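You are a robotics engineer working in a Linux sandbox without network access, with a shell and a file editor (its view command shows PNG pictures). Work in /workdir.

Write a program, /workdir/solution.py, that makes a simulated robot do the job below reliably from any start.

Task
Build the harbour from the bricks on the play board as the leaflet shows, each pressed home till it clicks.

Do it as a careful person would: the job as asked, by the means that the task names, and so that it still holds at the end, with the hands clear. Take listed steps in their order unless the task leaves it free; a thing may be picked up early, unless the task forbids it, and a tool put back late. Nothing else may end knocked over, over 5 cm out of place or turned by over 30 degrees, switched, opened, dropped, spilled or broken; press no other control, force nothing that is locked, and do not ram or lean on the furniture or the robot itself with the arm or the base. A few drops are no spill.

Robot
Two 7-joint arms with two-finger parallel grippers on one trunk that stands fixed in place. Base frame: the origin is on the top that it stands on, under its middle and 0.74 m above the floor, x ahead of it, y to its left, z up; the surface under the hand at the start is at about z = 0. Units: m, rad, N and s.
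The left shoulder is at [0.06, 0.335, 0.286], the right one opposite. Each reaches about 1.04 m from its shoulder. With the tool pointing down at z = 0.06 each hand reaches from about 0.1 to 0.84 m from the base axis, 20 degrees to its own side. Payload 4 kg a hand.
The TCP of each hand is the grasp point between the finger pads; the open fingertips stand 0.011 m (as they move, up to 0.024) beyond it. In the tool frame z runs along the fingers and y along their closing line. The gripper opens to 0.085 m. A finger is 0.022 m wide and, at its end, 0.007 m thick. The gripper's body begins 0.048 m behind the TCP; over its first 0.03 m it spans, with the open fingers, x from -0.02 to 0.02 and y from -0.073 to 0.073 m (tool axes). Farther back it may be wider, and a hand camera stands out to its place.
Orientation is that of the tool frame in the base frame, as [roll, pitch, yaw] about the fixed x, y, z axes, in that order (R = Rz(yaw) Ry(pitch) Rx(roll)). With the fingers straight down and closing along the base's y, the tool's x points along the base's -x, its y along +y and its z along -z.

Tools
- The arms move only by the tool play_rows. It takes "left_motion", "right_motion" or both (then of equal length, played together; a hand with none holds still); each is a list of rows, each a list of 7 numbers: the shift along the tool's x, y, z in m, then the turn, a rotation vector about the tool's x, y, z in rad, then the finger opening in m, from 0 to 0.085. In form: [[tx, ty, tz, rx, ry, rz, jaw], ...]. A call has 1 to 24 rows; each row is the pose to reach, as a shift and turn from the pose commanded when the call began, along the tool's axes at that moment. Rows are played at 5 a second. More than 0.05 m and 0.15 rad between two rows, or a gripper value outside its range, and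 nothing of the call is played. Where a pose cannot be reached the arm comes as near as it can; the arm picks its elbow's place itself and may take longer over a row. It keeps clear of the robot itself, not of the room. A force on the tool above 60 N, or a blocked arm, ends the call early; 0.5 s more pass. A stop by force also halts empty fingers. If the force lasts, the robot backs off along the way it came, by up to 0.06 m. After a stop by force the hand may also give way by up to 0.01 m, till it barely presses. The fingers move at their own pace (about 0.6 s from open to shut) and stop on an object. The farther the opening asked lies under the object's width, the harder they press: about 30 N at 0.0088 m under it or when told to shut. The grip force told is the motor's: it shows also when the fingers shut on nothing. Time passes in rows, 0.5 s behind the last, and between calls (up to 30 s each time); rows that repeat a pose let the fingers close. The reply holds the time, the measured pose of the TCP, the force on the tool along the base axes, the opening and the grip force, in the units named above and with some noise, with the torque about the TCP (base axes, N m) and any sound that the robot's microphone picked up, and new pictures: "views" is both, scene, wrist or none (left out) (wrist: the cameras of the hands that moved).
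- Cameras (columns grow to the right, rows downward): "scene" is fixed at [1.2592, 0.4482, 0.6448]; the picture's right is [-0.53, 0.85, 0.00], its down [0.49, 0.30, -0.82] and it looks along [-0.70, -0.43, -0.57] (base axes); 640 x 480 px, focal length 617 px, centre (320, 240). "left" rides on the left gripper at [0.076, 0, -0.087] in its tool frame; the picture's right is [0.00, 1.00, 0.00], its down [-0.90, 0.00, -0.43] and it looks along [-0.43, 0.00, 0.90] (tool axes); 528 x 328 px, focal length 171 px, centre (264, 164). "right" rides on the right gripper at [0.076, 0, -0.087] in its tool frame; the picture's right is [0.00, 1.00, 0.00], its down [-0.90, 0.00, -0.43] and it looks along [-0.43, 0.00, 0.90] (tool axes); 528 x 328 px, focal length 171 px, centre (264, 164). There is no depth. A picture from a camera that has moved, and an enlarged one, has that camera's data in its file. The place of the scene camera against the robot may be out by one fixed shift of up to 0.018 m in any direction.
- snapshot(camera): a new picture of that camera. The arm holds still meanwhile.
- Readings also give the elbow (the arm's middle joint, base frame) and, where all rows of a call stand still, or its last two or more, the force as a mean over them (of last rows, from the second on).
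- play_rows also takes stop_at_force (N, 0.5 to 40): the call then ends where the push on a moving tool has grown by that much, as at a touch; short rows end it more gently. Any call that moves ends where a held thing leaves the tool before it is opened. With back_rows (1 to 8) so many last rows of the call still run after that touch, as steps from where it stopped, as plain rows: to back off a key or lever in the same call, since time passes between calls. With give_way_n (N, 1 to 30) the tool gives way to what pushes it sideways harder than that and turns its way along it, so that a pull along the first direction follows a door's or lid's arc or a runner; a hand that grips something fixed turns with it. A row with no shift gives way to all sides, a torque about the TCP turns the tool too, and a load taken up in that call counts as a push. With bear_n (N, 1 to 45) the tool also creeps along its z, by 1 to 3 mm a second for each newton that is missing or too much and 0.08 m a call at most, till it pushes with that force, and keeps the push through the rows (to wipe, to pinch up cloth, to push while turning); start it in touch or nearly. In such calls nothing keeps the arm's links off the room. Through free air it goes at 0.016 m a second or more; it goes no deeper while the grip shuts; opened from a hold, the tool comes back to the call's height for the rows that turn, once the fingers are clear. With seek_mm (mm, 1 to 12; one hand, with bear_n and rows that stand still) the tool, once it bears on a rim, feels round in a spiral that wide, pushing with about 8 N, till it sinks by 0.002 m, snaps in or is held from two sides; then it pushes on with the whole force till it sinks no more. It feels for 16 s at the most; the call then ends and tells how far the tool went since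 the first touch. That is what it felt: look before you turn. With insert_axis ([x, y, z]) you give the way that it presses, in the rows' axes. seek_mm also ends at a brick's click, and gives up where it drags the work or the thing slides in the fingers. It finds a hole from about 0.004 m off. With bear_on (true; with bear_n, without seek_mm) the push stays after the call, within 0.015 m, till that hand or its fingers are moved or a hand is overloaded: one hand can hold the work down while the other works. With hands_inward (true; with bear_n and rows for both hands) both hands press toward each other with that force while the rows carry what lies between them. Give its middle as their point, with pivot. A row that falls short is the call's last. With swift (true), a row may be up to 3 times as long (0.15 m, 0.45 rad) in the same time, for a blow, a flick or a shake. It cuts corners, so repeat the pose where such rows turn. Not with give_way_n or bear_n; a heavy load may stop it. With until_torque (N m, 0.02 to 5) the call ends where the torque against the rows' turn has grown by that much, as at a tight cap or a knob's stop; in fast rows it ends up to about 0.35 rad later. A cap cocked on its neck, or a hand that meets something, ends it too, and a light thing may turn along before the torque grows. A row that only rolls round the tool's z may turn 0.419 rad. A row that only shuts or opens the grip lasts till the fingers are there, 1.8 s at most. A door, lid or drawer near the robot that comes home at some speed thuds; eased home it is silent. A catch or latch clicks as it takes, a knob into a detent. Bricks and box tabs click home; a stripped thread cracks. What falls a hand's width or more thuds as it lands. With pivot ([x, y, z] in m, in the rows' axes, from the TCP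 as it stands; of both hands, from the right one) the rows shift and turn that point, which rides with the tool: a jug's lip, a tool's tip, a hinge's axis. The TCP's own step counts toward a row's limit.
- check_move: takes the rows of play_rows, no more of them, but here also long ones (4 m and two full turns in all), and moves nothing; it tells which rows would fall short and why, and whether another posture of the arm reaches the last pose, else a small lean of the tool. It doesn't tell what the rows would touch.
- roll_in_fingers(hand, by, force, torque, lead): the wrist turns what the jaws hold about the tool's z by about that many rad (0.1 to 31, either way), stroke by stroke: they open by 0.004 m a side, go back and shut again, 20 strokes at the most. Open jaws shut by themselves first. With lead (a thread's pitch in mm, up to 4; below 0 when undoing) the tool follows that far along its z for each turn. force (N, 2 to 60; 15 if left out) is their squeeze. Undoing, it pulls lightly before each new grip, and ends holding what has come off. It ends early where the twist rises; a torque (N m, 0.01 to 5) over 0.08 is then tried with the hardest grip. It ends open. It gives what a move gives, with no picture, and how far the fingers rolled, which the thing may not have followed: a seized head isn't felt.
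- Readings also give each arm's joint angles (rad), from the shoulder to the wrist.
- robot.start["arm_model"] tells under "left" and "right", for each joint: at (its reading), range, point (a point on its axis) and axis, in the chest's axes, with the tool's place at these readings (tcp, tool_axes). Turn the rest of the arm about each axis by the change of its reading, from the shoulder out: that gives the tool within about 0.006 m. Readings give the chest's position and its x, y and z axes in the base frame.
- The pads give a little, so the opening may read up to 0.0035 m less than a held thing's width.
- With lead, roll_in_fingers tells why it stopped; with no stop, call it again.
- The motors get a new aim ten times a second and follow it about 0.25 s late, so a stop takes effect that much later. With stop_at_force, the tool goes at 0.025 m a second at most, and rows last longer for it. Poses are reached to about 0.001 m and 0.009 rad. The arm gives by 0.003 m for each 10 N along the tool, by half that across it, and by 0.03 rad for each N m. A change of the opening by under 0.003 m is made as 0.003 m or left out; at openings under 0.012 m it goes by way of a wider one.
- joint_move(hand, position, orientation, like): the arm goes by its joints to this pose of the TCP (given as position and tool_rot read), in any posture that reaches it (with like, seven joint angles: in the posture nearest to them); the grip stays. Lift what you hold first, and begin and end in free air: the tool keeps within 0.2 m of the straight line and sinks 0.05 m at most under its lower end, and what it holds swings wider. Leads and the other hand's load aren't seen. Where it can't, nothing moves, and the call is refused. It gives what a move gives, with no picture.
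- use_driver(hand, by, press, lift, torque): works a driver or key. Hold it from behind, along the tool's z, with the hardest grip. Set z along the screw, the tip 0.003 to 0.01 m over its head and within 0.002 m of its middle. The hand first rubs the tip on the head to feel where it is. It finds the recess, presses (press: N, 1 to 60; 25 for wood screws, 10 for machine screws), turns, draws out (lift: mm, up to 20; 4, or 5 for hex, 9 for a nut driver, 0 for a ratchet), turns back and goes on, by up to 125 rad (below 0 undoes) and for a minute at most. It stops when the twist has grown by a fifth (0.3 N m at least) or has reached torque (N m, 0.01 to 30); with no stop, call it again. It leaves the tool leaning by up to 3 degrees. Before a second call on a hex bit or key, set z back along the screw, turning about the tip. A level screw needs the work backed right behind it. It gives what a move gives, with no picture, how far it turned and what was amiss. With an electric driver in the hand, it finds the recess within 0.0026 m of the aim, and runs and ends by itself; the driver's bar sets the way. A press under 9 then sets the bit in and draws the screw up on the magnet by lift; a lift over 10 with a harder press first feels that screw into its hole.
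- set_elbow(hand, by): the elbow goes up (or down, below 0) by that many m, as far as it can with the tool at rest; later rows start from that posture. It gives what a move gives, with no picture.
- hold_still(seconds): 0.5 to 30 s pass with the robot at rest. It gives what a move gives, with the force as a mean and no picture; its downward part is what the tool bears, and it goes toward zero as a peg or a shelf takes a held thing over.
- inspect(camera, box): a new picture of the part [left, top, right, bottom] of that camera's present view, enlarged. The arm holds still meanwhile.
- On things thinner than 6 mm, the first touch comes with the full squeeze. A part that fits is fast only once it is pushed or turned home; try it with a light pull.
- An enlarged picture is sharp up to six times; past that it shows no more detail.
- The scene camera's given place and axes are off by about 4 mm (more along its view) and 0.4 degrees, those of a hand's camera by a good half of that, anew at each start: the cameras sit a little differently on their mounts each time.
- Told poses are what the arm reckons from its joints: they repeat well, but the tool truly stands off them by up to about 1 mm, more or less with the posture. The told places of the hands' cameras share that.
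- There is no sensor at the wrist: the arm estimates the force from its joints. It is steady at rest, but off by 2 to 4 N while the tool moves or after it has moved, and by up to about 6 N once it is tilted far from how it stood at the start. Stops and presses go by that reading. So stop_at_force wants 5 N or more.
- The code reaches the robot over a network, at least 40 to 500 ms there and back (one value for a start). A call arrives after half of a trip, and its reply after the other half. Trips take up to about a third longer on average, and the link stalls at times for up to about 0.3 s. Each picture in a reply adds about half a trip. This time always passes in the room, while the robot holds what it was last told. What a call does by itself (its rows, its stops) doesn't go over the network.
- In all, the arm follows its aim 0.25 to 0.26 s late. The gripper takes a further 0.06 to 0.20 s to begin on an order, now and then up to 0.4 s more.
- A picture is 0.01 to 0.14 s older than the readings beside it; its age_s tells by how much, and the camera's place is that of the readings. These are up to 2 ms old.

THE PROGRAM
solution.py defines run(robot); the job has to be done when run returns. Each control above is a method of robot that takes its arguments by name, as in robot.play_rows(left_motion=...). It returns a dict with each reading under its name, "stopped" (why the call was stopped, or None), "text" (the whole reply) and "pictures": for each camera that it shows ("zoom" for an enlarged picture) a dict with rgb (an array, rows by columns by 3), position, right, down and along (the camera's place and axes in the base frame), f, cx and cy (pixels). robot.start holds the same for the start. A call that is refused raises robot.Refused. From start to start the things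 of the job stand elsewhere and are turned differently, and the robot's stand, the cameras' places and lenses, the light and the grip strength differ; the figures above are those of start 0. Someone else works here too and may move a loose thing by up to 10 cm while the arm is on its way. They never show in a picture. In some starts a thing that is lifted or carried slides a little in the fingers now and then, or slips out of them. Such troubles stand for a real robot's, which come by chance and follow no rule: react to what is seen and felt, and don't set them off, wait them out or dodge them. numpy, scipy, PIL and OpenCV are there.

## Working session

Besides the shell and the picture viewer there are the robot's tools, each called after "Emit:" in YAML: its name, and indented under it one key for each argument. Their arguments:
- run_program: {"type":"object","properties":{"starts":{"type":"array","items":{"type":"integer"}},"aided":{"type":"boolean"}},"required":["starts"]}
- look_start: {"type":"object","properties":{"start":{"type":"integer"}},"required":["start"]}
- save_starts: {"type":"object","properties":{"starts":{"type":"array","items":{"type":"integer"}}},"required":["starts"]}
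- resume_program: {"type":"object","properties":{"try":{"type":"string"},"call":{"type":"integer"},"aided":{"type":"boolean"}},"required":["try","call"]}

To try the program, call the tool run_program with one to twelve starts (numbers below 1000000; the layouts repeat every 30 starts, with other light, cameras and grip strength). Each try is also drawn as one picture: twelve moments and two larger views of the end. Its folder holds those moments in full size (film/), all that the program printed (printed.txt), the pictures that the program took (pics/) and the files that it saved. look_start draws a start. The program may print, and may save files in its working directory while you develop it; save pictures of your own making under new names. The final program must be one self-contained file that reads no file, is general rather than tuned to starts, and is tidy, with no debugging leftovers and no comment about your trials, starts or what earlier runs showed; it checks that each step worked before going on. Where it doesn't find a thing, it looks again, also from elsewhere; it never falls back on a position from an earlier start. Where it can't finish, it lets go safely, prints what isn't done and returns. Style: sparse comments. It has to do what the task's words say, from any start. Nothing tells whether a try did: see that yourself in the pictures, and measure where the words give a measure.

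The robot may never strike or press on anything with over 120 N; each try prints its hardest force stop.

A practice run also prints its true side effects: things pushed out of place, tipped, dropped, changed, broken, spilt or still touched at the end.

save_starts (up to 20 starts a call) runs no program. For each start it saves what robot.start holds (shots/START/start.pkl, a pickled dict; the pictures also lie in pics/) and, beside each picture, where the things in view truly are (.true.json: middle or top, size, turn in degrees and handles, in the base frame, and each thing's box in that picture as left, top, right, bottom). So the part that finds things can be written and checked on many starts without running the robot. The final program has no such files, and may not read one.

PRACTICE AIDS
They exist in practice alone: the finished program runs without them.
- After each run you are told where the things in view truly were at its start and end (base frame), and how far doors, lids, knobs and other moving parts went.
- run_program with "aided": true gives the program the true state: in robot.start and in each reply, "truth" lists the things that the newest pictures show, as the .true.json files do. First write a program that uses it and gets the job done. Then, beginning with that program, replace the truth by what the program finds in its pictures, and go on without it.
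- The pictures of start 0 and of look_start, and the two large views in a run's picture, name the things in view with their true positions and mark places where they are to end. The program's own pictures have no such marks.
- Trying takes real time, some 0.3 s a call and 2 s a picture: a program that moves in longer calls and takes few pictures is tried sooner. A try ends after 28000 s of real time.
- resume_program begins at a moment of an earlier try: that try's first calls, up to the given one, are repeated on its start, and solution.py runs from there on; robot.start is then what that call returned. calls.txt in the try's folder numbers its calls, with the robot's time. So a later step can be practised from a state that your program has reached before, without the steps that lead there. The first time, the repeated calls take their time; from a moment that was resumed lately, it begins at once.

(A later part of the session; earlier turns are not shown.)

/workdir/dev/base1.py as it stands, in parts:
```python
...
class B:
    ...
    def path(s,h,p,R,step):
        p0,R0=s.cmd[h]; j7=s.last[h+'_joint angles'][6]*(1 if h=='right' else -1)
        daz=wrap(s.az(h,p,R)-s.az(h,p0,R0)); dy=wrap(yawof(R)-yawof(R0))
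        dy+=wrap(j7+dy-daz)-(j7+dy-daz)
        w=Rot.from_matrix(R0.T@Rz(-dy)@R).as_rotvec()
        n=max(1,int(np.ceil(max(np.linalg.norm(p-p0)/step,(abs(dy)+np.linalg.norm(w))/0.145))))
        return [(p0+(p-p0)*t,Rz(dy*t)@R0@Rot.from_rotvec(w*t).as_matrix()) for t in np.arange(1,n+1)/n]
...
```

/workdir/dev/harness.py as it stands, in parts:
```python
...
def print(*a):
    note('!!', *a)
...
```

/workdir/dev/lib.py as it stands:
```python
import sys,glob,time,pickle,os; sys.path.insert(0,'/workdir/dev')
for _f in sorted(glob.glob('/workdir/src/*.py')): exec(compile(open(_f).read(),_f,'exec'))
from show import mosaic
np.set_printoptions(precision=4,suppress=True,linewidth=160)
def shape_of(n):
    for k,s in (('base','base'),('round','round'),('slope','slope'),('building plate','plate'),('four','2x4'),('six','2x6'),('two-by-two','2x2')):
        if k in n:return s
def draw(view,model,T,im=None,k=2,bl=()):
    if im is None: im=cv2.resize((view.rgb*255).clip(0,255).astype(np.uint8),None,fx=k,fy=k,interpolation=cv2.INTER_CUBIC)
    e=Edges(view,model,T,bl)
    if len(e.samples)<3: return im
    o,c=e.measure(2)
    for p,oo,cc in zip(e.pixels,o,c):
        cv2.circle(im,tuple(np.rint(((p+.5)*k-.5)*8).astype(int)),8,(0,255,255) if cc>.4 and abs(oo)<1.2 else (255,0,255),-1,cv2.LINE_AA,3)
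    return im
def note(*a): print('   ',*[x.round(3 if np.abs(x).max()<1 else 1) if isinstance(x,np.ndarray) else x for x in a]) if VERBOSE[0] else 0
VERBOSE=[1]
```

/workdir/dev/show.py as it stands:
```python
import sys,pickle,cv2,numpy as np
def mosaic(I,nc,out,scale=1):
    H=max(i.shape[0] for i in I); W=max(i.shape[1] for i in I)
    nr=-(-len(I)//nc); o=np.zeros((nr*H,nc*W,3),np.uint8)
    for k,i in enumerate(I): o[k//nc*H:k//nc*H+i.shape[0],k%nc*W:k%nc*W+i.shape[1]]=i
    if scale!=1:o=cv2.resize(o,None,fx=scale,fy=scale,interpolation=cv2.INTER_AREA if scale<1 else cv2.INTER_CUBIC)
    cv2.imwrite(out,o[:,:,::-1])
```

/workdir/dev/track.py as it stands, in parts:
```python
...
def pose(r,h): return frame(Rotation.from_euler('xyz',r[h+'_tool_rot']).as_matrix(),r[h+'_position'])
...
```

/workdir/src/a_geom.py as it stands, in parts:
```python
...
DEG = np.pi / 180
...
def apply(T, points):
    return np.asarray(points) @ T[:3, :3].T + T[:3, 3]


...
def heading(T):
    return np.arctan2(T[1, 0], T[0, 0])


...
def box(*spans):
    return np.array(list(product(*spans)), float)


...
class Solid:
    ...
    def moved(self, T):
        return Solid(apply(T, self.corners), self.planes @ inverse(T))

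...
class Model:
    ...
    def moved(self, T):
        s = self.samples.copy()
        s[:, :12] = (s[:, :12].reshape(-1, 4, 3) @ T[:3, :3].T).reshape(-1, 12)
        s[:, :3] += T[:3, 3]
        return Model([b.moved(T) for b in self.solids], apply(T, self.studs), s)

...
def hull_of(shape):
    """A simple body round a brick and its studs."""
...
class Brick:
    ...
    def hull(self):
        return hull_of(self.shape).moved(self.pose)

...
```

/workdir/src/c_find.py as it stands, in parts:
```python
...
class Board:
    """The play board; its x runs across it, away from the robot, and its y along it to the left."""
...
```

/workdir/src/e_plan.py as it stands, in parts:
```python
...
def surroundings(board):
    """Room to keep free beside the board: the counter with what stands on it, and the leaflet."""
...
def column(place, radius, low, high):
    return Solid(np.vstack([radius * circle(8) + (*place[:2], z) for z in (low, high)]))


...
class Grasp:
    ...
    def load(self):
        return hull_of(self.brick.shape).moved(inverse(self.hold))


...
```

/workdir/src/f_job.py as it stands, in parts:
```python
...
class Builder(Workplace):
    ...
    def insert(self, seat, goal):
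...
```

```bash
cd /workdir && cat src/c_find.py
```

```text
# ---------------------------------------------------------------- finding the board, the plate and the bricks

PLATE_HALF = np.array([6, 4]) * PITCH


def disc(radius):
    return cv2.getStructuringElement(cv2.MORPH_ELLIPSE, (2 * max(1, round(radius)) + 1,) * 2)


def patches(mask):
    """The connected parts of a mask, largest first."""
    count, labels, stats, _ = cv2.connectedComponentsWithStats(mask.astype(np.uint8))
    return [labels == k for k in sorted(range(1, count), key=lambda k: -stats[k, cv2.CC_STAT_AREA])[:30]]


class Board:
    """The play board; its x runs across it, away from the robot, and its y along it to the left."""

    def __init__(self, points):
        centre, size, angle = cv2.minAreaRect(points[:, :2].astype(np.float32))
        across = angle * DEG + (np.pi / 2 if size[0] > size[1] else 0)
        across += np.pi * (np.cos(across) * centre[0] + np.sin(across) * centre[1] < 0)
        self.pose = frame(turn(across * Z), (*centre, 0))
        self.half = np.sort(size) / 2

    def point(self, x, y, z=0.0):
        return apply(self.pose, (x, y, z))

    def inset(self, points):
        """How far points lie inside the board's edge."""
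        return (self.half - np.abs(apply(inverse(self.pose), points)[..., :2])).min(-1)

    def ground(self, points):
        return np.where(self.inset(points) > -3 * MM, BOARD_TOP, 0)

    def mask(self, view, near=0.0, far=0.0, right=0.0, left=0.0):
        """The pixels that show the board, with these margins."""
        pixels = plane_grid(*(np.arange(0.0, n, 2) for n in view.size), 0)[..., :2]
        local = apply(inverse(self.pose), view.at_height(pixels, BOARD_TOP))[..., :2]
        inside = ((local > -self.half - (near, right)) & (local < self.half + (far, left))).all(-1)
        return cv2.resize(inside.astype(np.uint8), tuple(view.size), interpolation=cv2.INTER_NEAREST)


def board_in_scene(view):
    """The patch of wood that the blue plate lies on, or None."""
    grid = plane_grid(np.arange(-0.3, 1.14, 3 * MM), np.arange(-1.0, 1.1, 3 * MM), BOARD_TOP)
    rgb = view.sample(view.rgb, view.project(grid)) * view.shows(grid)[..., None]
    log = np.log(cv2.GaussianBlur(rgb, (0, 0), 1) + 0.016)
    tones = np.stack([log[..., 0] - log[..., 1], log[..., 2] - log[..., 1], log[..., 1]], -1)
    blue = (tones[..., 1] > 0.3) & (tones[..., 1] - tones[..., 0] > 0.45)
    for patch in patches(cv2.morphologyEx(blue.astype(np.uint8), cv2.MORPH_CLOSE, disc(1)))[:3]:
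        plate = cv2.dilate(patch.astype(np.uint8), disc(2))
        ring = (cv2.dilate(plate, disc(9)) > cv2.dilate(plate, disc(2))) & (tones[..., 0] > 0)
        if not ring.any():
            continue
        off = tones - np.median(tones[ring], 0)
        wood = (np.abs(off[..., 0]) < 0.09) & (np.abs(off[..., 1]) < 0.17) & (off[..., 2] > -0.35)
        for part in patches(cv2.morphologyEx(wood.astype(np.uint8) | plate, cv2.MORPH_OPEN, disc(4))):
            if (part & patch).any():
                board = Board(grid[part])
                if 0.1 < board.half[0] < 0.25 and 0.3 < board.half[1] < 0.5:
                    return board
    return None


def board_in_views(views, rough):
    """The board's outline from balanced pictures taken above it."""
    grid = apply(rough.pose, plane_grid(*(np.arange(-h - 0.04, h + 0.04, 2 * MM) for h in rough.half), BOARD_TOP))
    nearest, wood = np.full(grid.shape[:2], np.inf), np.zeros(grid.shape[:2], np.uint8)
    for view in views:
        far = np.where(view.shows(grid), np.linalg.norm(grid - view.eye, axis=-1), np.inf)
        seen = view.sample(view.colour('wood').astype(np.float32), view.project(grid)) > 0.5
        wood, nearest = np.where(far < nearest, seen, wood), np.minimum(far, nearest)
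    parts = patches(cv2.morphologyEx(wood, cv2.MORPH_OPEN, disc(6)))
    parts = [grid[part] for part in parts if np.mean(rough.inset(grid[part]) > 0.02) > 0.5]
    if not parts:
        return rough
    board = Board(np.vstack(parts))
    return board if np.abs(board.half - rough.half).max() < 0.04 else rough


def level(T, height):
    return frame(turn(heading(T) * Z), (T[0, 3], T[1, 3], height))


def plate_by_colour(view, near, yaw):
    """Where the plate's rectangle covers most blue and least ground, within a quarter turn of this heading."""
    step, reach = 2 * MM, 130
    ticks = np.arange(-reach, reach + 1) * step
    grid = plane_grid(near[0] + ticks, near[1] + ticks, BOARD_TOP + THIN)
    votes = view.colour('blue').astype(np.float32) - view.colour('wood', 'mat')
    votes = view.sample(votes, view.project(grid)) * view.shows(grid).astype(np.float32)
    window = plane_grid(ticks[70:-70], ticks[70:-70], 0)
    area, pose = 30e-4, None
    for R in (turn((yaw + angle * DEG) * Z) for angle in range(-90, 90, 3)):
        inside = (np.abs(window @ R)[..., :2] < PLATE_HALF).all(-1).astype(np.float32)
        score = cv2.filter2D(votes, -1, inside, borderType=cv2.BORDER_CONSTANT) * step ** 2
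        if score.max() > area:
            area, pose = score.max(), frame(R, grid.reshape(-1, 3)[score.argmax()] - THIN * Z)
    return pose


def plate_mismatch(view, T):
    """The area in which a view shows ground where the plate should be, or blue beside it."""
    local = plane_grid(*(np.arange(-h - 0.04, h + 0.04, 2 * MM) for h in PLATE_HALF), THIN)
    inset, grid = (PLATE_HALF - np.abs(local[..., :2])).min(-1), apply(T, local)
    ground, blue = (view.sample(view.colour(*names).astype(np.float32), view.project(grid)) > 0.5
                    for names in (('wood', 'mat'), ('blue',)))
    beside = view.sample(view.mask_of(hull_of('base').moved(T).corners, 4).astype(np.float32), view.project(grid)) == 0
    return (view.shows(grid) & (ground & (inset > 4 * MM) | blue & beside)).sum() * (2 * MM) ** 2


def fit_plate(view, model, T, point, blockers=()):
    """Fits the plate, with what is built on it, round a point; the pose given has to be right to half a stud."""
    T, prior = level(T, BOARD_TOP), spread([0.01, 0.01, 0.001], [0.003, 0.003, 0.1])
    fine = max(1.0, 0.3 * MM / view.pixel_size(point))
    fit = refine([view], model, T, prior, fine * np.array([3, 2.5, 2, 1.5, 1.5, 1.5]), blockers)
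    if fit.support > 0.7:
        return fit
    pixel = max(0.7 * MM, view.pixel_size(point))
    crop = view.crop(point, min(0.12, 200 * view.pixel_size(point)), pixel)
    matcher, tries = Matcher(crop, np.zeros_like(crop.usable), round(7 * MM / pixel)), []
    for yaw in np.array([0, -1.5, 1.5, -3, 3, -5, 5]) * DEG:
        turned = frame(turn(yaw * Z), point - turn(yaw * Z) @ point) @ T
        score, found = matcher.best(model, turned, blockers, point)
        seen = crop.project(point + (found - turned)[:3, 3])
        tries.append((score, shifted(turned, crop.at_height(seen, point[2]) - point)))
    found = max(tries, key=lambda t: t[0])[1]
    other = refine([view], model, found, prior, fine * np.array([4, 3, 3, 2.5, 2, 2, 1.5, 1.5, 1.5]), blockers)
    return max(fit, other, key=lambda f: f.support)


def locate_plate(view, model, guesses, blockers):
    """The plate's pose from a view of all of it; the guesses may be out by whole studs."""
    def climb(fit):
        steps = [fit.pose @ frame(None, step * PITCH) for step in box((-1, 0, 1), (-1, 0, 1), [0]) if step.any()]
        other = max((judge([view], model, T, blockers) for T in steps), key=lambda f: f.evidence)
        return climb(other) if other.evidence > fit.evidence and other.support > 0.3 else fit

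    best = max((climb(fit_plate(view, model, T, apply(T, THIN * Z), blockers)) for T in guesses), key=lambda f: f.evidence)
    return fit_plate(view, model, best.pose, apply(best.pose, THIN * Z), blockers)


HUES = {'red': ('red', 'orange'), 'grey': ('grey', 'white', 'black'), 'white': ('white', 'grey')}
FAMILIES = (('red', 'orange'), ('yellow',), ('green',), ('black', 'grey', 'white'))
KINDS = sorted({step[:2] for step in DESIGN})


def colour_of(view, shape, T, blockers=()):
    """The colour of a brick at this pose, and how much of its outline that colour's family fills."""
    inside = cv2.erode(view.mask_of(apply(T, model_of(shape).corners)), disc(1)) & view.usable
    for solid in blockers:
        inside &= 1 - view.mask_of(solid.corners, 2)
    if inside.sum() < 30:
        return None, 0

    def share(*names):
        return view.colour(*names)[inside > 0].mean()

    # Glare whitens a brick, so a hue or darkness outweighs white and grey.
    weights = {'white': 1, 'grey': 1, 'black': 2.5}
    colour = max((c for c, s in KINDS if s == shape), key=lambda c: share(*HUES.get(c, [c])) * weights.get(c, 4))
    if colour == 'orange' and share('orange') < share('red'):
        return None, 0
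    own = share(*next(family for family in FAMILIES if colour in family))
    return colour, min(own + share('white') * (colour not in weights), 4 * own)


@lru_cache(None)
def attitudes(shape, stage):
    """Turns to try for a brick: flat on its underside, tilted over an edge, or lying on another face."""
    yaws = [turn(a * DEG * Z) for a in range(0, 90 * SHAPES[shape][3], 15)]
    if stage == 0:
        return yaws
    if stage == 1:
        return [turn(20 * DEG * way) @ R for way in circle(6) for R in yaws]
    return [turn(a * DEG * Z) @ facing_down(face) for face in lying_faces(shape) for a in range(0, 360, 15)]


def settle(view, shape, T, board, blockers=()):
    """The exact pose of a loose brick from a near one; flat on the board if it is close to that."""
    model = model_of(shape)
    centre = apply(T, model.centre)
    pixel = max(0.3 * MM, 0.8 * view.pixel_size(centre))
    crop = view.crop(centre, model.radius + 10 * MM, pixel)
    reaches = [max(1.5, 1.6 * MM / pixel * 0.8 ** k) for k in range(9)]
    fit = refine([crop], model, T, spread([0.01, 0.01, 0.003], 0.2), reaches, blockers)
    flat = level(fit.pose, BOARD_TOP)
    ray = fit.pose[:3, 3] - view.eye
    if tilt(fit.pose) < 7 * DEG and abs(fit.pose[2, 3] - BOARD_TOP) < -0.02 * ray[2] and board.inset(flat[:3, 3]) > -3 * MM:
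        flat[:3, 3] = view.eye + ray * (BOARD_TOP - view.eye[2]) / ray[2]
        other = refine([crop], model, flat, spread([0.01, 0.01, 0.0003], [0.002, 0.002, 0.2]), reaches[3:], blockers)
        if other.support > fit.support - 0.05:
            other.pose = level(other.pose, BOARD_TOP)
            return other
    return fit


def floors(view, pixel, board, supports):
    """The heights at which a brick that shows at this pixel may rest."""
    tops, covered = set(), False
    for solid in supports:
        top = solid.corners[:, 2].max()
        inside = -solid.distance(view.at_height(pixel, top + 10 * MM) - 12 * MM * Z)
        tops |= {round(top, 3)} if inside > -6 * MM else set()
        covered |= inside > MM
    ground = [BOARD_TOP if board.inset(view.at_height(pixel, 20 * MM)) > -25 * MM else 0]
    return sorted(tops) + ground * (not covered)


def spill(view, mask, model, T):
    """How much of a narrow band round a brick's outline is in the mask as well."""
    outline = view.mask_of(apply(T, model.outline), 2)
    return mask[cv2.dilate(outline, disc(3)) > outline].mean()


def recognise(view, pixel, family, board, floor, blockers=()):
    """The brick of this colour family whose middle shows near the pixel, or None."""
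    shapes = sorted({shape for colour, shape in KINDS if colour in family})
    crop = view.crop(view.at_height(pixel, floor + 11 * MM), 68 * MM, 0.8 * MM)
    mask = crop.colour(*family)
    matcher = Matcher(crop, mask, 10)
    found = []
    for stage in range(3):
        for shape in shapes:
            model, tries = model_of(shape), []
            for R in attitudes(shape, stage):
                rise = model.centre[2] - 3 * MM if stage == 1 else -((model.corners - model.centre) @ R[2]).min()
                tries.append(matcher.best(model, frame(R, view.at_height(pixel, floor + rise) - R @ model.centre), blockers))
            tries.sort(key=lambda t: -t[0])
            prior = spread([0.01, 0.01, 0.004], 0.25 if stage else [0.08, 0.08, 0.25])
            for _, T in tries[:3 if stage else 6 if shape == 'round' else 2]:
                fit = refine([crop], model, T, prior, (4, 3, 3, 2, 2, 1.5), blockers)
                colour, filled = colour_of(crop, shape, fit.pose, blockers)
                if filled > 0.5 and fit.share > 0.6:
                    spilt = spill(crop, mask, model, fit.pose)
                    likely = 1 if tilt(fit.pose) < 45 * DEG else 0.7
                    found.append((fit.evidence * (1 - spilt) * filled * likely, fit, shape, spilt))
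        if found:
            _, fit, shape, spilt = max(found, key=lambda f: f[0])
            on_board = board.inset(fit.pose[:3, 3]) > 12 * MM and tilt(fit.pose) < 5 * DEG
            if fit.support > 0.62 and spilt < 0.1 and (stage or on_board):
                break
    if not found:
        return None
    fit = settle(view, shape, fit.pose, board, blockers)
    colour, filled = colour_of(crop, shape, fit.pose, blockers)
    note('   seen', colour, shape, f't{tilt(fit.pose) / DEG:.0f} s{fit.support:.2f} h{fit.holes:.2f} f{filled:.2f} p{spilt:.2f}', fit.pose[:3, 3]) if fit.support > 0.45 and (fit.support < 0.7 or spilt > 0.2) else 0  #D
    if fit.support < 0.45 + 0.4 * spilt + 0.08 * (fit.holes < 0.4) or filled < 0.5:
        return None
    return Brick(colour, shape, fit.pose, fit.support)


def blobs(view, board, known, afield=0.0):
    """Patches of brick colours on or beside the board that no known brick explains: (family, mask, pixel size)."""
    free = np.ones_like(view.usable)
    for brick in known:
        if view.pixel_size(brick.centre) > 0:
            free &= 1 - view.mask_of(apply(brick.pose, brick.model.outline), 2.5 * MM / view.pixel_size(brick.centre))
    size = view.pixel_size(view.at_height(view.size / 2, BOARD_TOP))
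    found = []
    for family in FAMILIES:
        # The leaflet stands near the board's near edge, and the grey counter near its left one.
        mask = board.mask(view, 0.022 + afield, 0.06, 0.06, 0.038 if 'grey' in family else 0.06) & free
        mask &= view.colour(*family)
        mask = cv2.morphologyEx(mask, cv2.MORPH_CLOSE, disc(1.2 * MM / size))
        parts = patches(cv2.morphologyEx(mask, cv2.MORPH_OPEN, disc(2.5 * MM / size)))
        found += [(family, part, size) for part in parts if 1.8e-4 < part.sum() * size ** 2 < 90e-4]
    return found


def middle(mask):
    return np.argwhere(mask).mean(0)[::-1]


def new_bricks(view, board, known, supports=(), afield=0.0):
    """The bricks that a picture shows whole, other than the known ones."""
    border = cv2.erode(view.usable, disc(2), borderValue=0) == 0
    found, queue = [], blobs(view, board, known, afield)
    while queue:
        family, blob, size = queue.pop(0)
        if border[blob].any():
            continue
        seeds = [middle(blob)]
        pixels = np.argwhere(blob)[:, ::-1].astype(np.float32)
        if len(pixels) * size ** 2 > 14e-4:
            seeds += list(cv2.kmeans(pixels, 2, None, (cv2.TERM_CRITERIA_MAX_ITER, 10, 0), 2, 0)[2])
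        blockers = [b.body for b in known + found if np.linalg.norm(b.centre - view.at_height(seeds[0], 0.02)) < 0.1]
        best, most = None, 0
        for seed, floor in [(seed, floor) for seed in seeds for floor in floors(view, seed, board, supports)]:
            brick = recognise(view, seed, family, board, floor, blockers)
            if brick and all(b.hull.distance(brick.centre) > 0 for b in known + found):
                covered = view.mask_of(apply(brick.pose, brick.model.outline), 1.5 * MM / size)[blob].mean()
                if covered * (brick.support - 0.3) > most:
                    best, most = brick, covered * (brick.support - 0.3)
                if covered > 0.85 and brick.support > 0.6:
                    break
        if best:
            found.append(best)
            queue += [b for b in blobs(view, board, known + found, afield) if b[0] == family and (b[1] & blob).any()]
    return found


def fit_held(view, shape, tool, hold, fingers_there):
    """The pose of a brick between the pads, where it may have slid and swivelled since it was last seen."""
    model, T = model_of(shape), tool @ inverse(hold)
    view = View(view.rgb, view.pose, view.f, view.centre)
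    centre = apply(T, model.centre)
    crop = view.crop(centre, model.radius + 14 * MM, 0.3 * MM)
    spin = 0.3 if shape == 'round' else 0.025
    prior = spread([4 * MM, 0.8 * MM, 3 * MM], [0.025, 0.12, spin], tool)
    reaches = (6, 5, 4, 3, 2.5, 2, 2, 1.5, 1.5)
    best = refine([crop], model, T, prior, reaches, fingers_there)
    if best.support > 0.7:
        return best
    coarse = view.crop(centre, model.radius + 22 * MM, 0.6 * MM)
    matcher, tries = Matcher(coarse, np.zeros_like(coarse.usable), 20), []
    for pitch, sunk, yaw in product(range(-40, 41, 10), (-4, 0, 4, 8), (-30, -15, 0, 15, 30, 45) if spin > 0.1 else (0,)):
        R = turn(pitch * DEG * tool[:3, 1]) @ T[:3, :3] @ turn(yaw * DEG * Z)
        tries.append(matcher.best(model, frame(R, centre + sunk * MM * tool[:3, 2] - R @ model.centre), fingers_there))
    for _, T in sorted(tries, key=lambda t: -t[0])[:4]:
        fit = refine([crop], model, T, prior, reaches, fingers_there)
        if fit.evidence > best.evidence:
            best = fit
    return best
```

```bash
cd /workdir && cat dev/harness.py dev/q.py dev/build.py dev/ed.py && grep -n "\[3[89][0-9] \|\[4[01][0-9] " runs/012_start16/log.txt | cut -c1-220 | head -40
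```

```text
# ---- development harness
import pickle as _pickle, time as _time, traceback as _tb
np.set_printoptions(precision=3, suppress=True, linewidth=200)
_LOG, _CALLS = [], []
def note(*a):
    clock = next((c[2]['clock'] for c in _CALLS[::-1] if 'clock' in c[2]), 0)
    _LOG.append(f'[{len(_CALLS)} {clock:.0f}] ' + ' '.join(str(x.round(3 if np.abs(x).max() < 1 else 1)) if isinstance(x, np.ndarray) else str(x) for x in a))
_print = print
def print(*a):
    note('!!', *a)
class _Recorder:
    def __init__(s, robot): s._r = robot; s.start = robot.start; s.Refused = robot.Refused
    def __getattr__(s, name):
        def call(**k):
            try: r = getattr(s._r, name)(**k)
            except s.Refused as e:
                _CALLS.append((name, k, {'refused': str(e)})); note('REFUSED', e); raise
            lean = dict(r)
            if r.get('pictures'): lean['pictures'] = {n: {**p, 'rgb': None} for n, p in r['pictures'].items()}
            _CALLS.append((name, k, lean))
            for row in r.get('text', '').splitlines():
                if 'heard' in row and 'click' not in row: note('SOUND', row)
            return r
        return call
_run = run
def run(robot):
    t0 = _time.time()
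    try: _run(_Recorder(robot))
    except Exception:
        _LOG.append(_tb.format_exc()); _print(_tb.format_exc()[-700:])
    note('real', round(_time.time() - t0), 'cpu', round(_time.process_time()))
    _print([l for l in _LOG if '!!' in l][-1][:90] if any('!!' in l for l in _LOG) else '', _LOG[-1])
    open('log.txt', 'w').write('\n'.join(_LOG) + '\n')
    _pickle.dump((robot.start, _CALLS), open('calls.pkl', 'wb'))
import sys; sys.path.insert(0,'/workdir/dev')
from rec import *
import numpy as np
np.set_printoptions(precision=4,suppress=True,linewidth=200)
st,C,M=load(sys.argv[1]); a,b=int(sys.argv[2]),int(sys.argv[3])
for i in range(a,b+1):
    n,k,r=C[i-1]
    h='left' if 'left_motion' in k or k.get('camera')=='left' else 'right'
    rows=k.get(h+'_motion')
    print(i,n,h,(len(rows),np.round(rows[-1],4).tolist()) if rows else '', np.array(r.get(h+'_position',0)), r.get(h+'_contact_force'), r.get(h+'_opening'), [l for l in r.get('text','').splitlines() if 'heard' in l], (r.get('stopped') or '')[:60])
    if len(sys.argv)>4 and r.get('truth'):
        for t in r['truth']:
            if any(w in t['name'] for w in sys.argv[4:]): print('      ',t['name'],t.get('centre'),t.get('tilt'),t.get('yaw'))
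import sys,glob
src=''.join(open(f).read() for f in sorted(glob.glob('/workdir/src/*.py')))
if 'final' in sys.argv:
    src=''.join(l for l in src.splitlines(True) if not l.rstrip().endswith('#D'))
else:
    for a in sys.argv[1:]:
        src+='\n'+open(a).read()
    src+=open('/workdir/dev/harness.py').read()
open('/workdir/solution.py','w').write(src)
compile(src,'solution.py','exec'); print(len(src.splitlines()),'lines')
def sub(path,old,new,count=1):
    p='/workdir/src/'+path; s=open(p).read()
    assert old in s,(path,old[:70]); open(p,'w').write(s.replace(old,new,count))
def span(path,first,after,new):
    p='/workdir/src/'+path; s=open(p).read()
    a=s.index(first); b=s.index(after,a+1) if after else len(s)
    open(p,'w').write(s[:a]+new+s[b:])
282:[381 503] held 0.8 [0.083 0.136 0.131] [0.06  0.124 0.115]
283:[381 503] plate 0.83 1.79 [-0.231  0.383  0.323]
284:[383 506] held 0.8 [0.119 0.147 0.155] [ 0.097  0.014 -0.088]
285:[383 506] plate 0.84 1.37 [ 0.378  0.221 -0.032]
286:[384 508] poised [0.505 0.053 0.605] [0.036 0.041 0.18 ]
287:[385 510] press [-0.095  0.153  0.305] [1.7 0.4 8. ] [-0.064  0.056] 0
288:[386 511] press [-0.095  0.253 -0.095] [ 0.4  1.  16.3] [-0.088  0.527] 1
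289:[390 515] plate 0.84 2.01 [-0.316 -0.269  0.394]
290:[390 515] seated 0.84 [-0.151  0.178  0.335] [ 0.012 -0.045  0.098]
291:[390 515] === built 13 white round 13
292:[390 515] plan right yellow 2x2 [0.181 0.422 0.019] cost 3.6 lean 8 hold 8 [ 0.  -2.7 28.9]
293:[394 524] doubt yellow 2x2 [0.181 0.422 0.017] 0.37 yellow 0.88
294:[394 524] found ['yellow 2x2 [0.18  0.419 0.019] t0 s0.88']
295:[395 524] plan right yellow 2x2 [0.18  0.419 0.019] cost 4.1 lean 8 hold 8 [-2.7  0.  28.9]
296:[399 528] close yellow 2x2 0.91 1.0 [-0.051  0.049  0.   ] t0
297:[400 530] at grasp [ 0.2   -0.148 -0.503] [ 2.2 -0.5  1.6]
298:[401 532] gripped 31.7 31.5 [ 2.  -0.6  0.7]
299:[403 534] held 0.89 [-0.245  0.06  -0.253] [ 0.158  0.328 -0.073]
300:[404 536] short right [-168.9  129.3  -84.6] 229 [ 1.2  1.1 -0.2  0.9  0.2  1.1 -0.1] [ 0.6  1.1 -0. ]
301:[405 537] short right [-169.2  129.5  -84.8] 229 [ 1.2  1.1 -0.2  0.9  0.2  1.1 -0.1] [ 0.6  1.1 -0. ]
302:[405 537] !! the right hand fell short; trying again
303:[408 539] short right [-169.2  129.1  -80.7] 228 [ 1.2  1.1 -0.2  0.9  0.2  1.1 -0.1] [ 0.6  1.1 -0. ]
304:[409 540] short right [-169.2  129.1  -80.5] 228 [ 1.2  1.1 -0.2  0.9  0.2  1.1 -0.1] [ 0.6  1.1 -0. ]
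305:[409 540] !! the right hand fell short; trying again
306:[412 543] short right [-169.2  129.1  -80.6] 228 [ 1.2  1.1 -0.2  0.9  0.2  1.1 -0.1] [ 0.6  1.1 -0. ]
307:[413 544] short right [-169.2  129.1  -80.6] 228 [ 1.2  1.1 -0.2  0.9  0.2  1.1 -0.1] [ 0.6  1.1 -0. ]
308:[413 544] !! the right hand fell short; trying again
309:[416 546] short right [-169.2  129.1  -80.6] 228 [ 1.2  1.1 -0.2  0.9  0.2  1.1 -0.1] [ 0.6  1.1 -0. ]
310:[417 547] short right [-169.2  129.1  -80.6] 228 [ 1.2  1.1 -0.2  0.9  0.2  1.1 -0.1] [ 0.6  1.1 -0. ]
311:[417 547] !! the right hand fell short; trying again
```

```bash
cd /workdir && python3 - <<'E'
import pickle
c=pickle.load(open('runs/012_start16/calls.pkl','rb'))
print(type(c), len(c))
for k in range(398,408):
    x=c[k]
    print(k,[type(y) for y in x] if isinstance(x,(list,tuple)) else x.keys())
    break
E
```

```text
<class 'tuple'> 2Traceback (most recent call last):
  File "<stdin>", line 5, in <module>
IndexError: tuple index out of range
```

```bash
cd /workdir && python3 - <<'E'
import pickle,numpy as np
np.set_printoptions(precision=3,suppress=True,linewidth=200)
st,c=pickle.load(open('runs/012_start16/calls.pkl','rb'))
for k in (401,403,404):
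    n,a,r=c[k]
    print(k+1,n,r.get('text')[:1500])
    if 'right_motion' in a: print(np.array(a['right_motion']))
E
tail -5 runs/012_start16/log.txt | cut -c1-250
```

```text
402 play_rows clock: 533.6
left_position: [0.3302, 0.3287, 0.3597]
left_tool_rot: [-3.14, 0.0, 0.0]
left_contact_force: [1.2, 0.6, -0.1]
left_ft_torque: [-0.08, 0.08, 0.02]
left_opening: 0.0385
left_finger_force: 0.1
left_joint angles: [0.171, -0.106, 0.15, 1.789, 0.017, 1.457, -0.024]
left_elbow: [0.0183, 0.3429, 0.7041]
right_position: [0.1799, 0.4144, 0.0741]
right_tool_rot: [3.141, -0.139, 1.356]
right_contact_force: [1.1, -0.1, -1.8]
right_ft_torque: [0.17, 0.19, -0.29]
right_opening: 0.0317
right_finger_force: 31.5
right_joint angles: [1.374, 1.26, -0.211, 0.436, 0.218, 1.316, -0.11]
right_elbow: [0.1441, 0.061, 0.4159]
right joints allow a turn about the tool's z of: [2.967, -1.745]
chest position: [-0.0001, -0.0, 0.2857]
chest axes: [[1.0, 0.0, 0.0], [0.0, 1.0, 0.0], [0.0, 0.0, 1.0]]
[[ 0.001  0.    -0.012  0.     0.     0.     0.   ]
 [ 0.002  0.    -0.023  0.     0.     0.     0.   ]
 [ 0.003  0.    -0.035  0.     0.     0.     0.   ]]
404 play_rows clock: 535.7
left_position: [0.3302, 0.3287, 0.3597]
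left_tool_rot: [-3.14, 0.0, 0.0]
left_contact_force: [1.2, 0.6, -0.1]
left_ft_torque: [-0.09, 0.09, 0.02]
left_opening: 0.0385
left_finger_force: 0.0
left_joint angles: [0.171, -0.106, 0.15, 1.789, 0.017, 1.457, -0.024]
left_elbow: [0.0183, 0.3429, 0.7041]
right_position: [0.2743, 0.3425, 0.0731]
right_tool_rot: [-3.14, -0.141, 1.213]
right_contact_force: [1.0, -0.7, 0.3]
right_ft_torque: [0.09, 0.29, -0.23]
right_opening: 0.0317
right_finger_force: 31.9
right_joint angles: [1.192, 1.075, -0.199, 0.86, 0.206, 1.079, -0.148]
right_elbow: [0.202, 0.011, 0.487]
right hand out of reach, approached as far as the arm can: row 5 (row 5: the arm would meet the other arm; short by 0.03 m and 0.035 rad)
right joints allow a turn about the tool's z of: [1.222, -3.491]
chest position: [-0.0001, -0.0, 0.2857]
chest axes: [[1.0, 0.0, 0.0], [0.0, 1.0, 0.0], [0.0, 0.0, 1.0]]
[[-0.012  0.027 -0.002 -0.005  0.001  0.035  0.   ]
 [-0.025  0.054 -0.003 -0.011  0.002  0.07   0.   ]
 [-0.037  0.08  -0.005 -0.016  0.003  0.105  0.   ]
 [-0.05   0.107 -0.007 -0.022  0.004  0.14   0.   ]
 [-0.062  0.134 -0.009 -0.027  0.004  0.176  0.   ]
 [-0.075  0.161 -0.01  -0.033  0.005  0.211  0.   ]
 [-0.087  0.188 -0.012 -0.038  0.006  0.246  0.   ]
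 [-0.096  0.209 -0.018 -0.043  0.007  0.274  0.   ]
 [-0.102  0.227 -0.037 -0.047  0.007  0.298  0.   ]
 [-0.107  0.244 -0.061 -0.05   0.008  0.32   0.   ]
 [-0.112  0.262 -0.083 -0.054  0.008  0.343  0.   ]
 [-0.12   0.284 -0.101 -0.059  0.009  0.372  0.   ]
 [-0.128  0.3   -0.102 -0.062  0.009  0.393  0.   ]]
405 play_rows clock: 536.6
left_position: [0.3302, 0.3288, 0.3598]
left_tool_rot: [-3.14, 0.0, 0.0]
left_contact_force: [1.2, 0.6, -0.2]
left_ft_torque: [-0.1, 0.07, 0.02]
left_opening: 0.0385
left_finger_force: 0.1
left_joint angles: [0.171, -0.106, 0.15, 1.789, 0.017, 1.457, -0.024]
left_elbow: [0.0183, 0.3429, 0.7041]
right_position: [0.274, 0.3427, 0.0729]
right_tool_rot: [-3.14, -0.141, 1.213]
right_contact_force: [0.9, -0.7, 0.0]
right_ft_torque: [0.08, 0.24, -0.24]
right_opening: 0.0317
right_finger_force: 31.7
right_joint angles: [1.192, 1.077, -0.199, 0.86, 0.206, 1.079, -0.148]
right_elbow: [0.2019, 0.012, 0.487]
right hand out of reach, approached as far as the arm can: row 1 (row 1: the arm would meet the other arm; short by 0.03 m and 0.035 rad)
right joints allow a turn about the tool's z of: [1.222, -3.491]
chest position: [-0.0001, -0.0, 0.2857]
chest axes: [[1.0, 0.0, 0.0], [0.0, 1.0, 0.0], [0.0, 0.0, 1.0]]
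[[-0.009  0.028 -0.001 -0.006  0.001  0.035  0.   ]
 [-0.017  0.057 -0.003 -0.012  0.002  0.07   0.   ]
 [-0.026  0.085 -0.004 -0.018  0.004  0.105  0.   ]
 [-0.032  0.107 -0.01  -0.023  0.005  0.133  0.   ]
 [-0.035  0.127 -0.03  -0.027  0.005  0.157  0.   ]
 [-0.037  0.145 -0.053 -0.031  0.006  0.179  0.   ]
 [-0.04   0.163 -0.075 -0.035  0.007  0.201  0.   ]
 [-0.044  0.186 -0.092 -0.04   0.008  0.231  0.   ]
 [-0.049  0.203 -0.093 -0.044  0.008  0.252  0.   ]]
[575 686] !! Stopped: too many tries have failed.
[576 687] short right [-217.4  186.1  -11. ] 286 [ 1.2  1.1 -0.2  0.9  0.2  1.1 -0.1] [0.616 0.926 0.237]
[577 688] short right [-217.4  186.1  -11. ] 286 [ 1.2  1.1 -0.2  0.9  0.2  1.1 -0.1] [0.616 0.926 0.237]
[580 698] !! Not set: yellow 2x2, red plate, orange 2x6, green round, white 2x2, white slope, black round.
[580 698] real 1132 cpu 47
```

View /workdir/runs/012_start16/film.png

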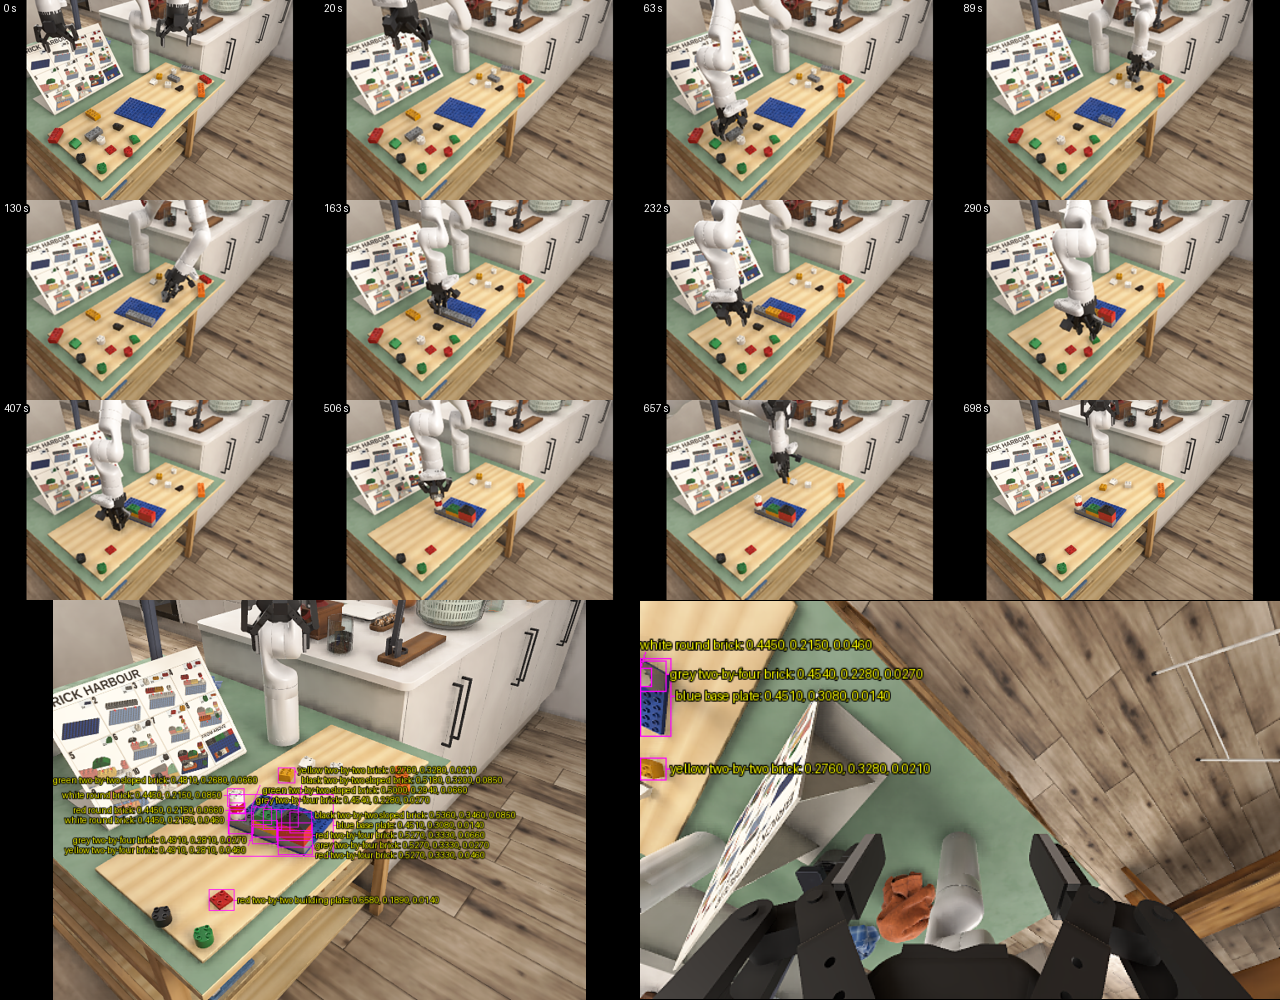

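```bash
cd /workdir && cat dev/t_plan.py && ls shots | wc -l && ls dev
```

```text
from lib import *
from collections import Counter
import json
L=pickle.load(open('dev/layouts.pkl','rb'))
class R: pass
class Sim(Builder):
    def travel(s,hand,goal,opening=None):
        load = s.held.load if s.held and s.held.hand is hand else None
        hand.jaw = hand.jaw if opening is None else opening
        body=hand_body(max(hand.opening,hand.jaw),load); sp=s.spaces()[hand]
        rows=route(hand,goal,sp,body,load is not None); s.rows+=len(rows)
        prev=hand.pose
        for T in rows:
            d=inverse(prev)@T; assert np.linalg.norm(d[:3,3])<.05 and np.linalg.norm(rotvec(d))<.15,(d)
            prev=T
        G=np.array([np.ravel(sp.gaps(body,T)) for T in rows]).min(0)/MM
        if G[0]<3 or G[1]<-4 or G[2]<3: s.ev.append(f'tight{G.round(0)}')
        P=np.array([hand.posture(T) for T in rows])
        if P[:,0].max()>.73 or P[:,0].min()<.25: s.ev.append(f'reach{P[:,0].min():.3f}-{P[:,0].max():.3f}')
        s.put(hand,goal); hand.opening=hand.jaw
    def put(s,hand,T):
        hand.pose=T; hand.joints=hand.joints.copy(); hand.joints[2]=0; hand.joints[6]=hand.sense*hand.posture(T)[2]
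    def take(s,g):
        s.bring(g.hand,s.standoff(g.hand,g.tool,.085,hand_body(g.opening)),g.opening)
        s.loose.remove(g.brick); s.held=g; g.hand.opening=g.hand.jaw=g.width
        s.put(g.hand,g.hand.within_reach(shifted(backed(g.tool,.015),.02*Z))); s.takes+=1
        if g.cost>5: s.ev.append(f'{g.brick}:{g.cost:.0f}')
        return True
    def place(s,seat):
        g=s.held; c,T=seating(g.hand,seat.moved(s.plate),g.hold,g.width,s.spaces()[g.hand])
        if T is None: return False
        s.travel(g.hand,shifted(T,HOVER*Z)); s.held=None; s.built.append(seat); s.link.snapped+=1; s.put(g.hand,shifted(T,.045*Z)); return True
    def set_down(s,seat=None,keep_off=()):
        g=s.held; r=plan_rest(g,seat,s.spaces(),s.board,keep_off)
        if r is None: s.held=None; raise Mishap('no rest')
        T,g.brick.pose=r; s.travel(g.hand,g.hand.within_reach(shifted(T,.05*Z))); s.held=None; s.loose.append(g.brick); s.ev.append('down' if seat else f'clear {g.brick}')
    def drag_plate(s,shift):
        s.ev.append(f'drag {np.linalg.norm(shift):.3f}'); s.plate=shifted(s.plate,shift)
    def search(s,*a): raise Mishap('missing')
def one(k):
    r=R(); r.start=pickle.load(open(f'shots/{k}/start.pkl','rb')); s=Sim(r); s.ev=[]; s.rows=s.takes=0; VERBOSE[0]=len(sys.argv)==2
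    s.board=Board(np.eye(3)); s.board.pose,s.board.half=L[k]['board']; s.plate=L[k]['plate']
    B=sorted((Brick(*b) for b in L[k]['bricks']),key=lambda b:-b.support); want=Counter(d[:2] for d in DESIGN)
    for b in B:
        if want[b.colour,b.shape]>0: want[b.colour,b.shape]-=1; s.loose.append(b)
    rng=np.random.default_rng(0)
    for kind,n in want.items():
        while n:
            b=Brick(*kind,frame(turn(rng.uniform(0,7)*Z),s.board.point(*(rng.uniform(-1,1,2)*(s.board.half-.04)),BOARD_TOP)))
            if min(h.distance(b.centre-6*MM*Z) for h in s.base()+[o.hull for o in s.loose])>b.model.radius+.02: s.loose.append(b); n-=1
    for h in s.hands: s.put(h,h.rest)
    t0=time.time(); s.last_seen=np.zeros(3); worst=0
    try:
        s.surveyed=s.plate_known=True
        while s.to_do():
            d=len(s.built)
            for _ in range(12):
                t1=time.time(); s.advance(); worst=max(worst,time.time()-t1)
                if len(s.built)>d: break
            else: raise Mishap('loop')
    except Mishap as m: s.ev.append(f'FAIL {len(s.built)} {m}')
    return f'{k}: {time.time()-t0:.0f}s worst {worst:.1f} takes {s.takes} rows {s.rows} '+', '.join(s.ev)
if __name__=='__main__':
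    from multiprocessing import Pool
    with Pool(2) as p:
        for r in p.imap(one,[int(a) for a in sys.argv[1:]] or sorted(L)): print(r,flush=True)
30
base0.py
base1.py
board0.py
build.py
collect.py
crops.pkl
dims.py
dims2.py
e1.py
e2.py
ed.py
env.py
env2.py
fit1.py
grip.py
harness.py
joints.py
layouts.pkl
lib.py
log.sh
masks.py
mk_layouts.py
mos.py
moves.py
pads.py
pm.py
q.py
q2.py
q3.py
q4.py
reach.py
rec.py
replay.py
show.py
sounds.py
stats.py
t_find.py
t_plan.py
track.py
```

```bash
cd /workdir && cat dev/lib.py | head -30; export OMP_NUM_THREADS=1; python3 - <<'E'
import sys; sys.path.insert(0,'dev')
from lib import *
L=pickle.load(open('dev/layouts.pkl','rb'))
img=np.full((6*330,5*330,3),255,np.uint8)
for k in sorted(L):
    B=Board(np.eye(3)); B.pose,B.half=L[k]['board']
    print(k,B.pose[:2,3].round(3),round(heading(B.pose)/DEG),'plate',L[k]['plate'][:2,3].round(3))
    ox,oy=(k%5)*330,(k//5)*330
    def P(p): return np.c_[ox+165-p[:,1]*200, oy+260-p[:,0]*200].astype(np.int32)
    sub=img[oy:oy+330,ox:ox+330]
    def poly(c,col): cv2.polylines(sub,[cv2.convexHull(P(c)-(ox,oy)).astype(np.int32)],True,col,1)
    poly(apply(B.pose,box((-B.half[0],B.half[0]),(-B.half[1],B.half[1]),[0])),(0,120,200))
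    for s in surroundings(B): poly(s.corners,(120,120,120))
    poly(hull_of('base').moved(L[k]['plate']).corners,(255,0,0))
    for b in L[k]['bricks']: poly(Brick(*b).hull.corners,(0,0,200))
    for y in (.335,-.335): poly(column((.06,y),.06,0,1).corners,(0,0,0)); poly(column((.33,y),.11,0,1).corners,(0,180,0))
    cv2.putText(sub,str(k),(5,20),0,.6,(0,0,0),2)
cv2.imwrite('v/a.png',img)
E
```

```text
import sys,glob,time,pickle,os; sys.path.insert(0,'/workdir/dev')
for _f in sorted(glob.glob('/workdir/src/*.py')): exec(compile(open(_f).read(),_f,'exec'))
from show import mosaic
np.set_printoptions(precision=4,suppress=True,linewidth=160)
def shape_of(n):
    for k,s in (('base','base'),('round','round'),('slope','slope'),('building plate','plate'),('four','2x4'),('six','2x6'),('two-by-two','2x2')):
        if k in n:return s
def draw(view,model,T,im=None,k=2,bl=()):
    if im is None: im=cv2.resize((view.rgb*255).clip(0,255).astype(np.uint8),None,fx=k,fy=k,interpolation=cv2.INTER_CUBIC)
    e=Edges(view,model,T,bl)
    if len(e.samples)<3: return im
    o,c=e.measure(2)
    for p,oo,cc in zip(e.pixels,o,c):
        cv2.circle(im,tuple(np.rint(((p+.5)*k-.5)*8).astype(int)),8,(0,255,255) if cc>.4 and abs(oo)<1.2 else (255,0,255),-1,cv2.LINE_AA,3)
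    return im
def note(*a): print('   ',*[x.round(3 if np.abs(x).max()<1 else 1) if isinstance(x,np.ndarray) else x for x in a]) if VERBOSE[0] else 0
VERBOSE=[1]
0 [ 0.554 -0.001] 0 plate [0.537 0.02 ]
1 [ 0.549 -0.049] 1 plate [ 0.544 -0.069]
2 [0.555 0.001] 0 plate [0.536 0.048]
3 [ 0.554 -0.051] 0 plate [ 0.633 -0.042]
4 [ 0.507 -0.001] 0 plate [ 0.476 -0.023]
5 [0.391 0.322] 45 plate [0.468 0.385]
6 [0.39  0.393] 45 plate [0.431 0.431]
8 [ 0.554 -0.051] 0 plate [ 0.647 -0.04 ]
11 [ 0.553 -0.001] 0 plate [ 0.604 -0.044]
12 [ 0.556 -0.   ] 0 plate [ 0.571 -0.064]
16 [0.39  0.323] 45 plate [0.453 0.305]
20 [0.394 0.391] 45 plate [0.396 0.383]
24 [ 0.557 -0.001] 0 plate [0.631 0.015]
26 [ 0.554 -0.001] 0 plate [0.607 0.002]
27 [ 0.555 -0.002] 0 plate [0.638 0.001]
```

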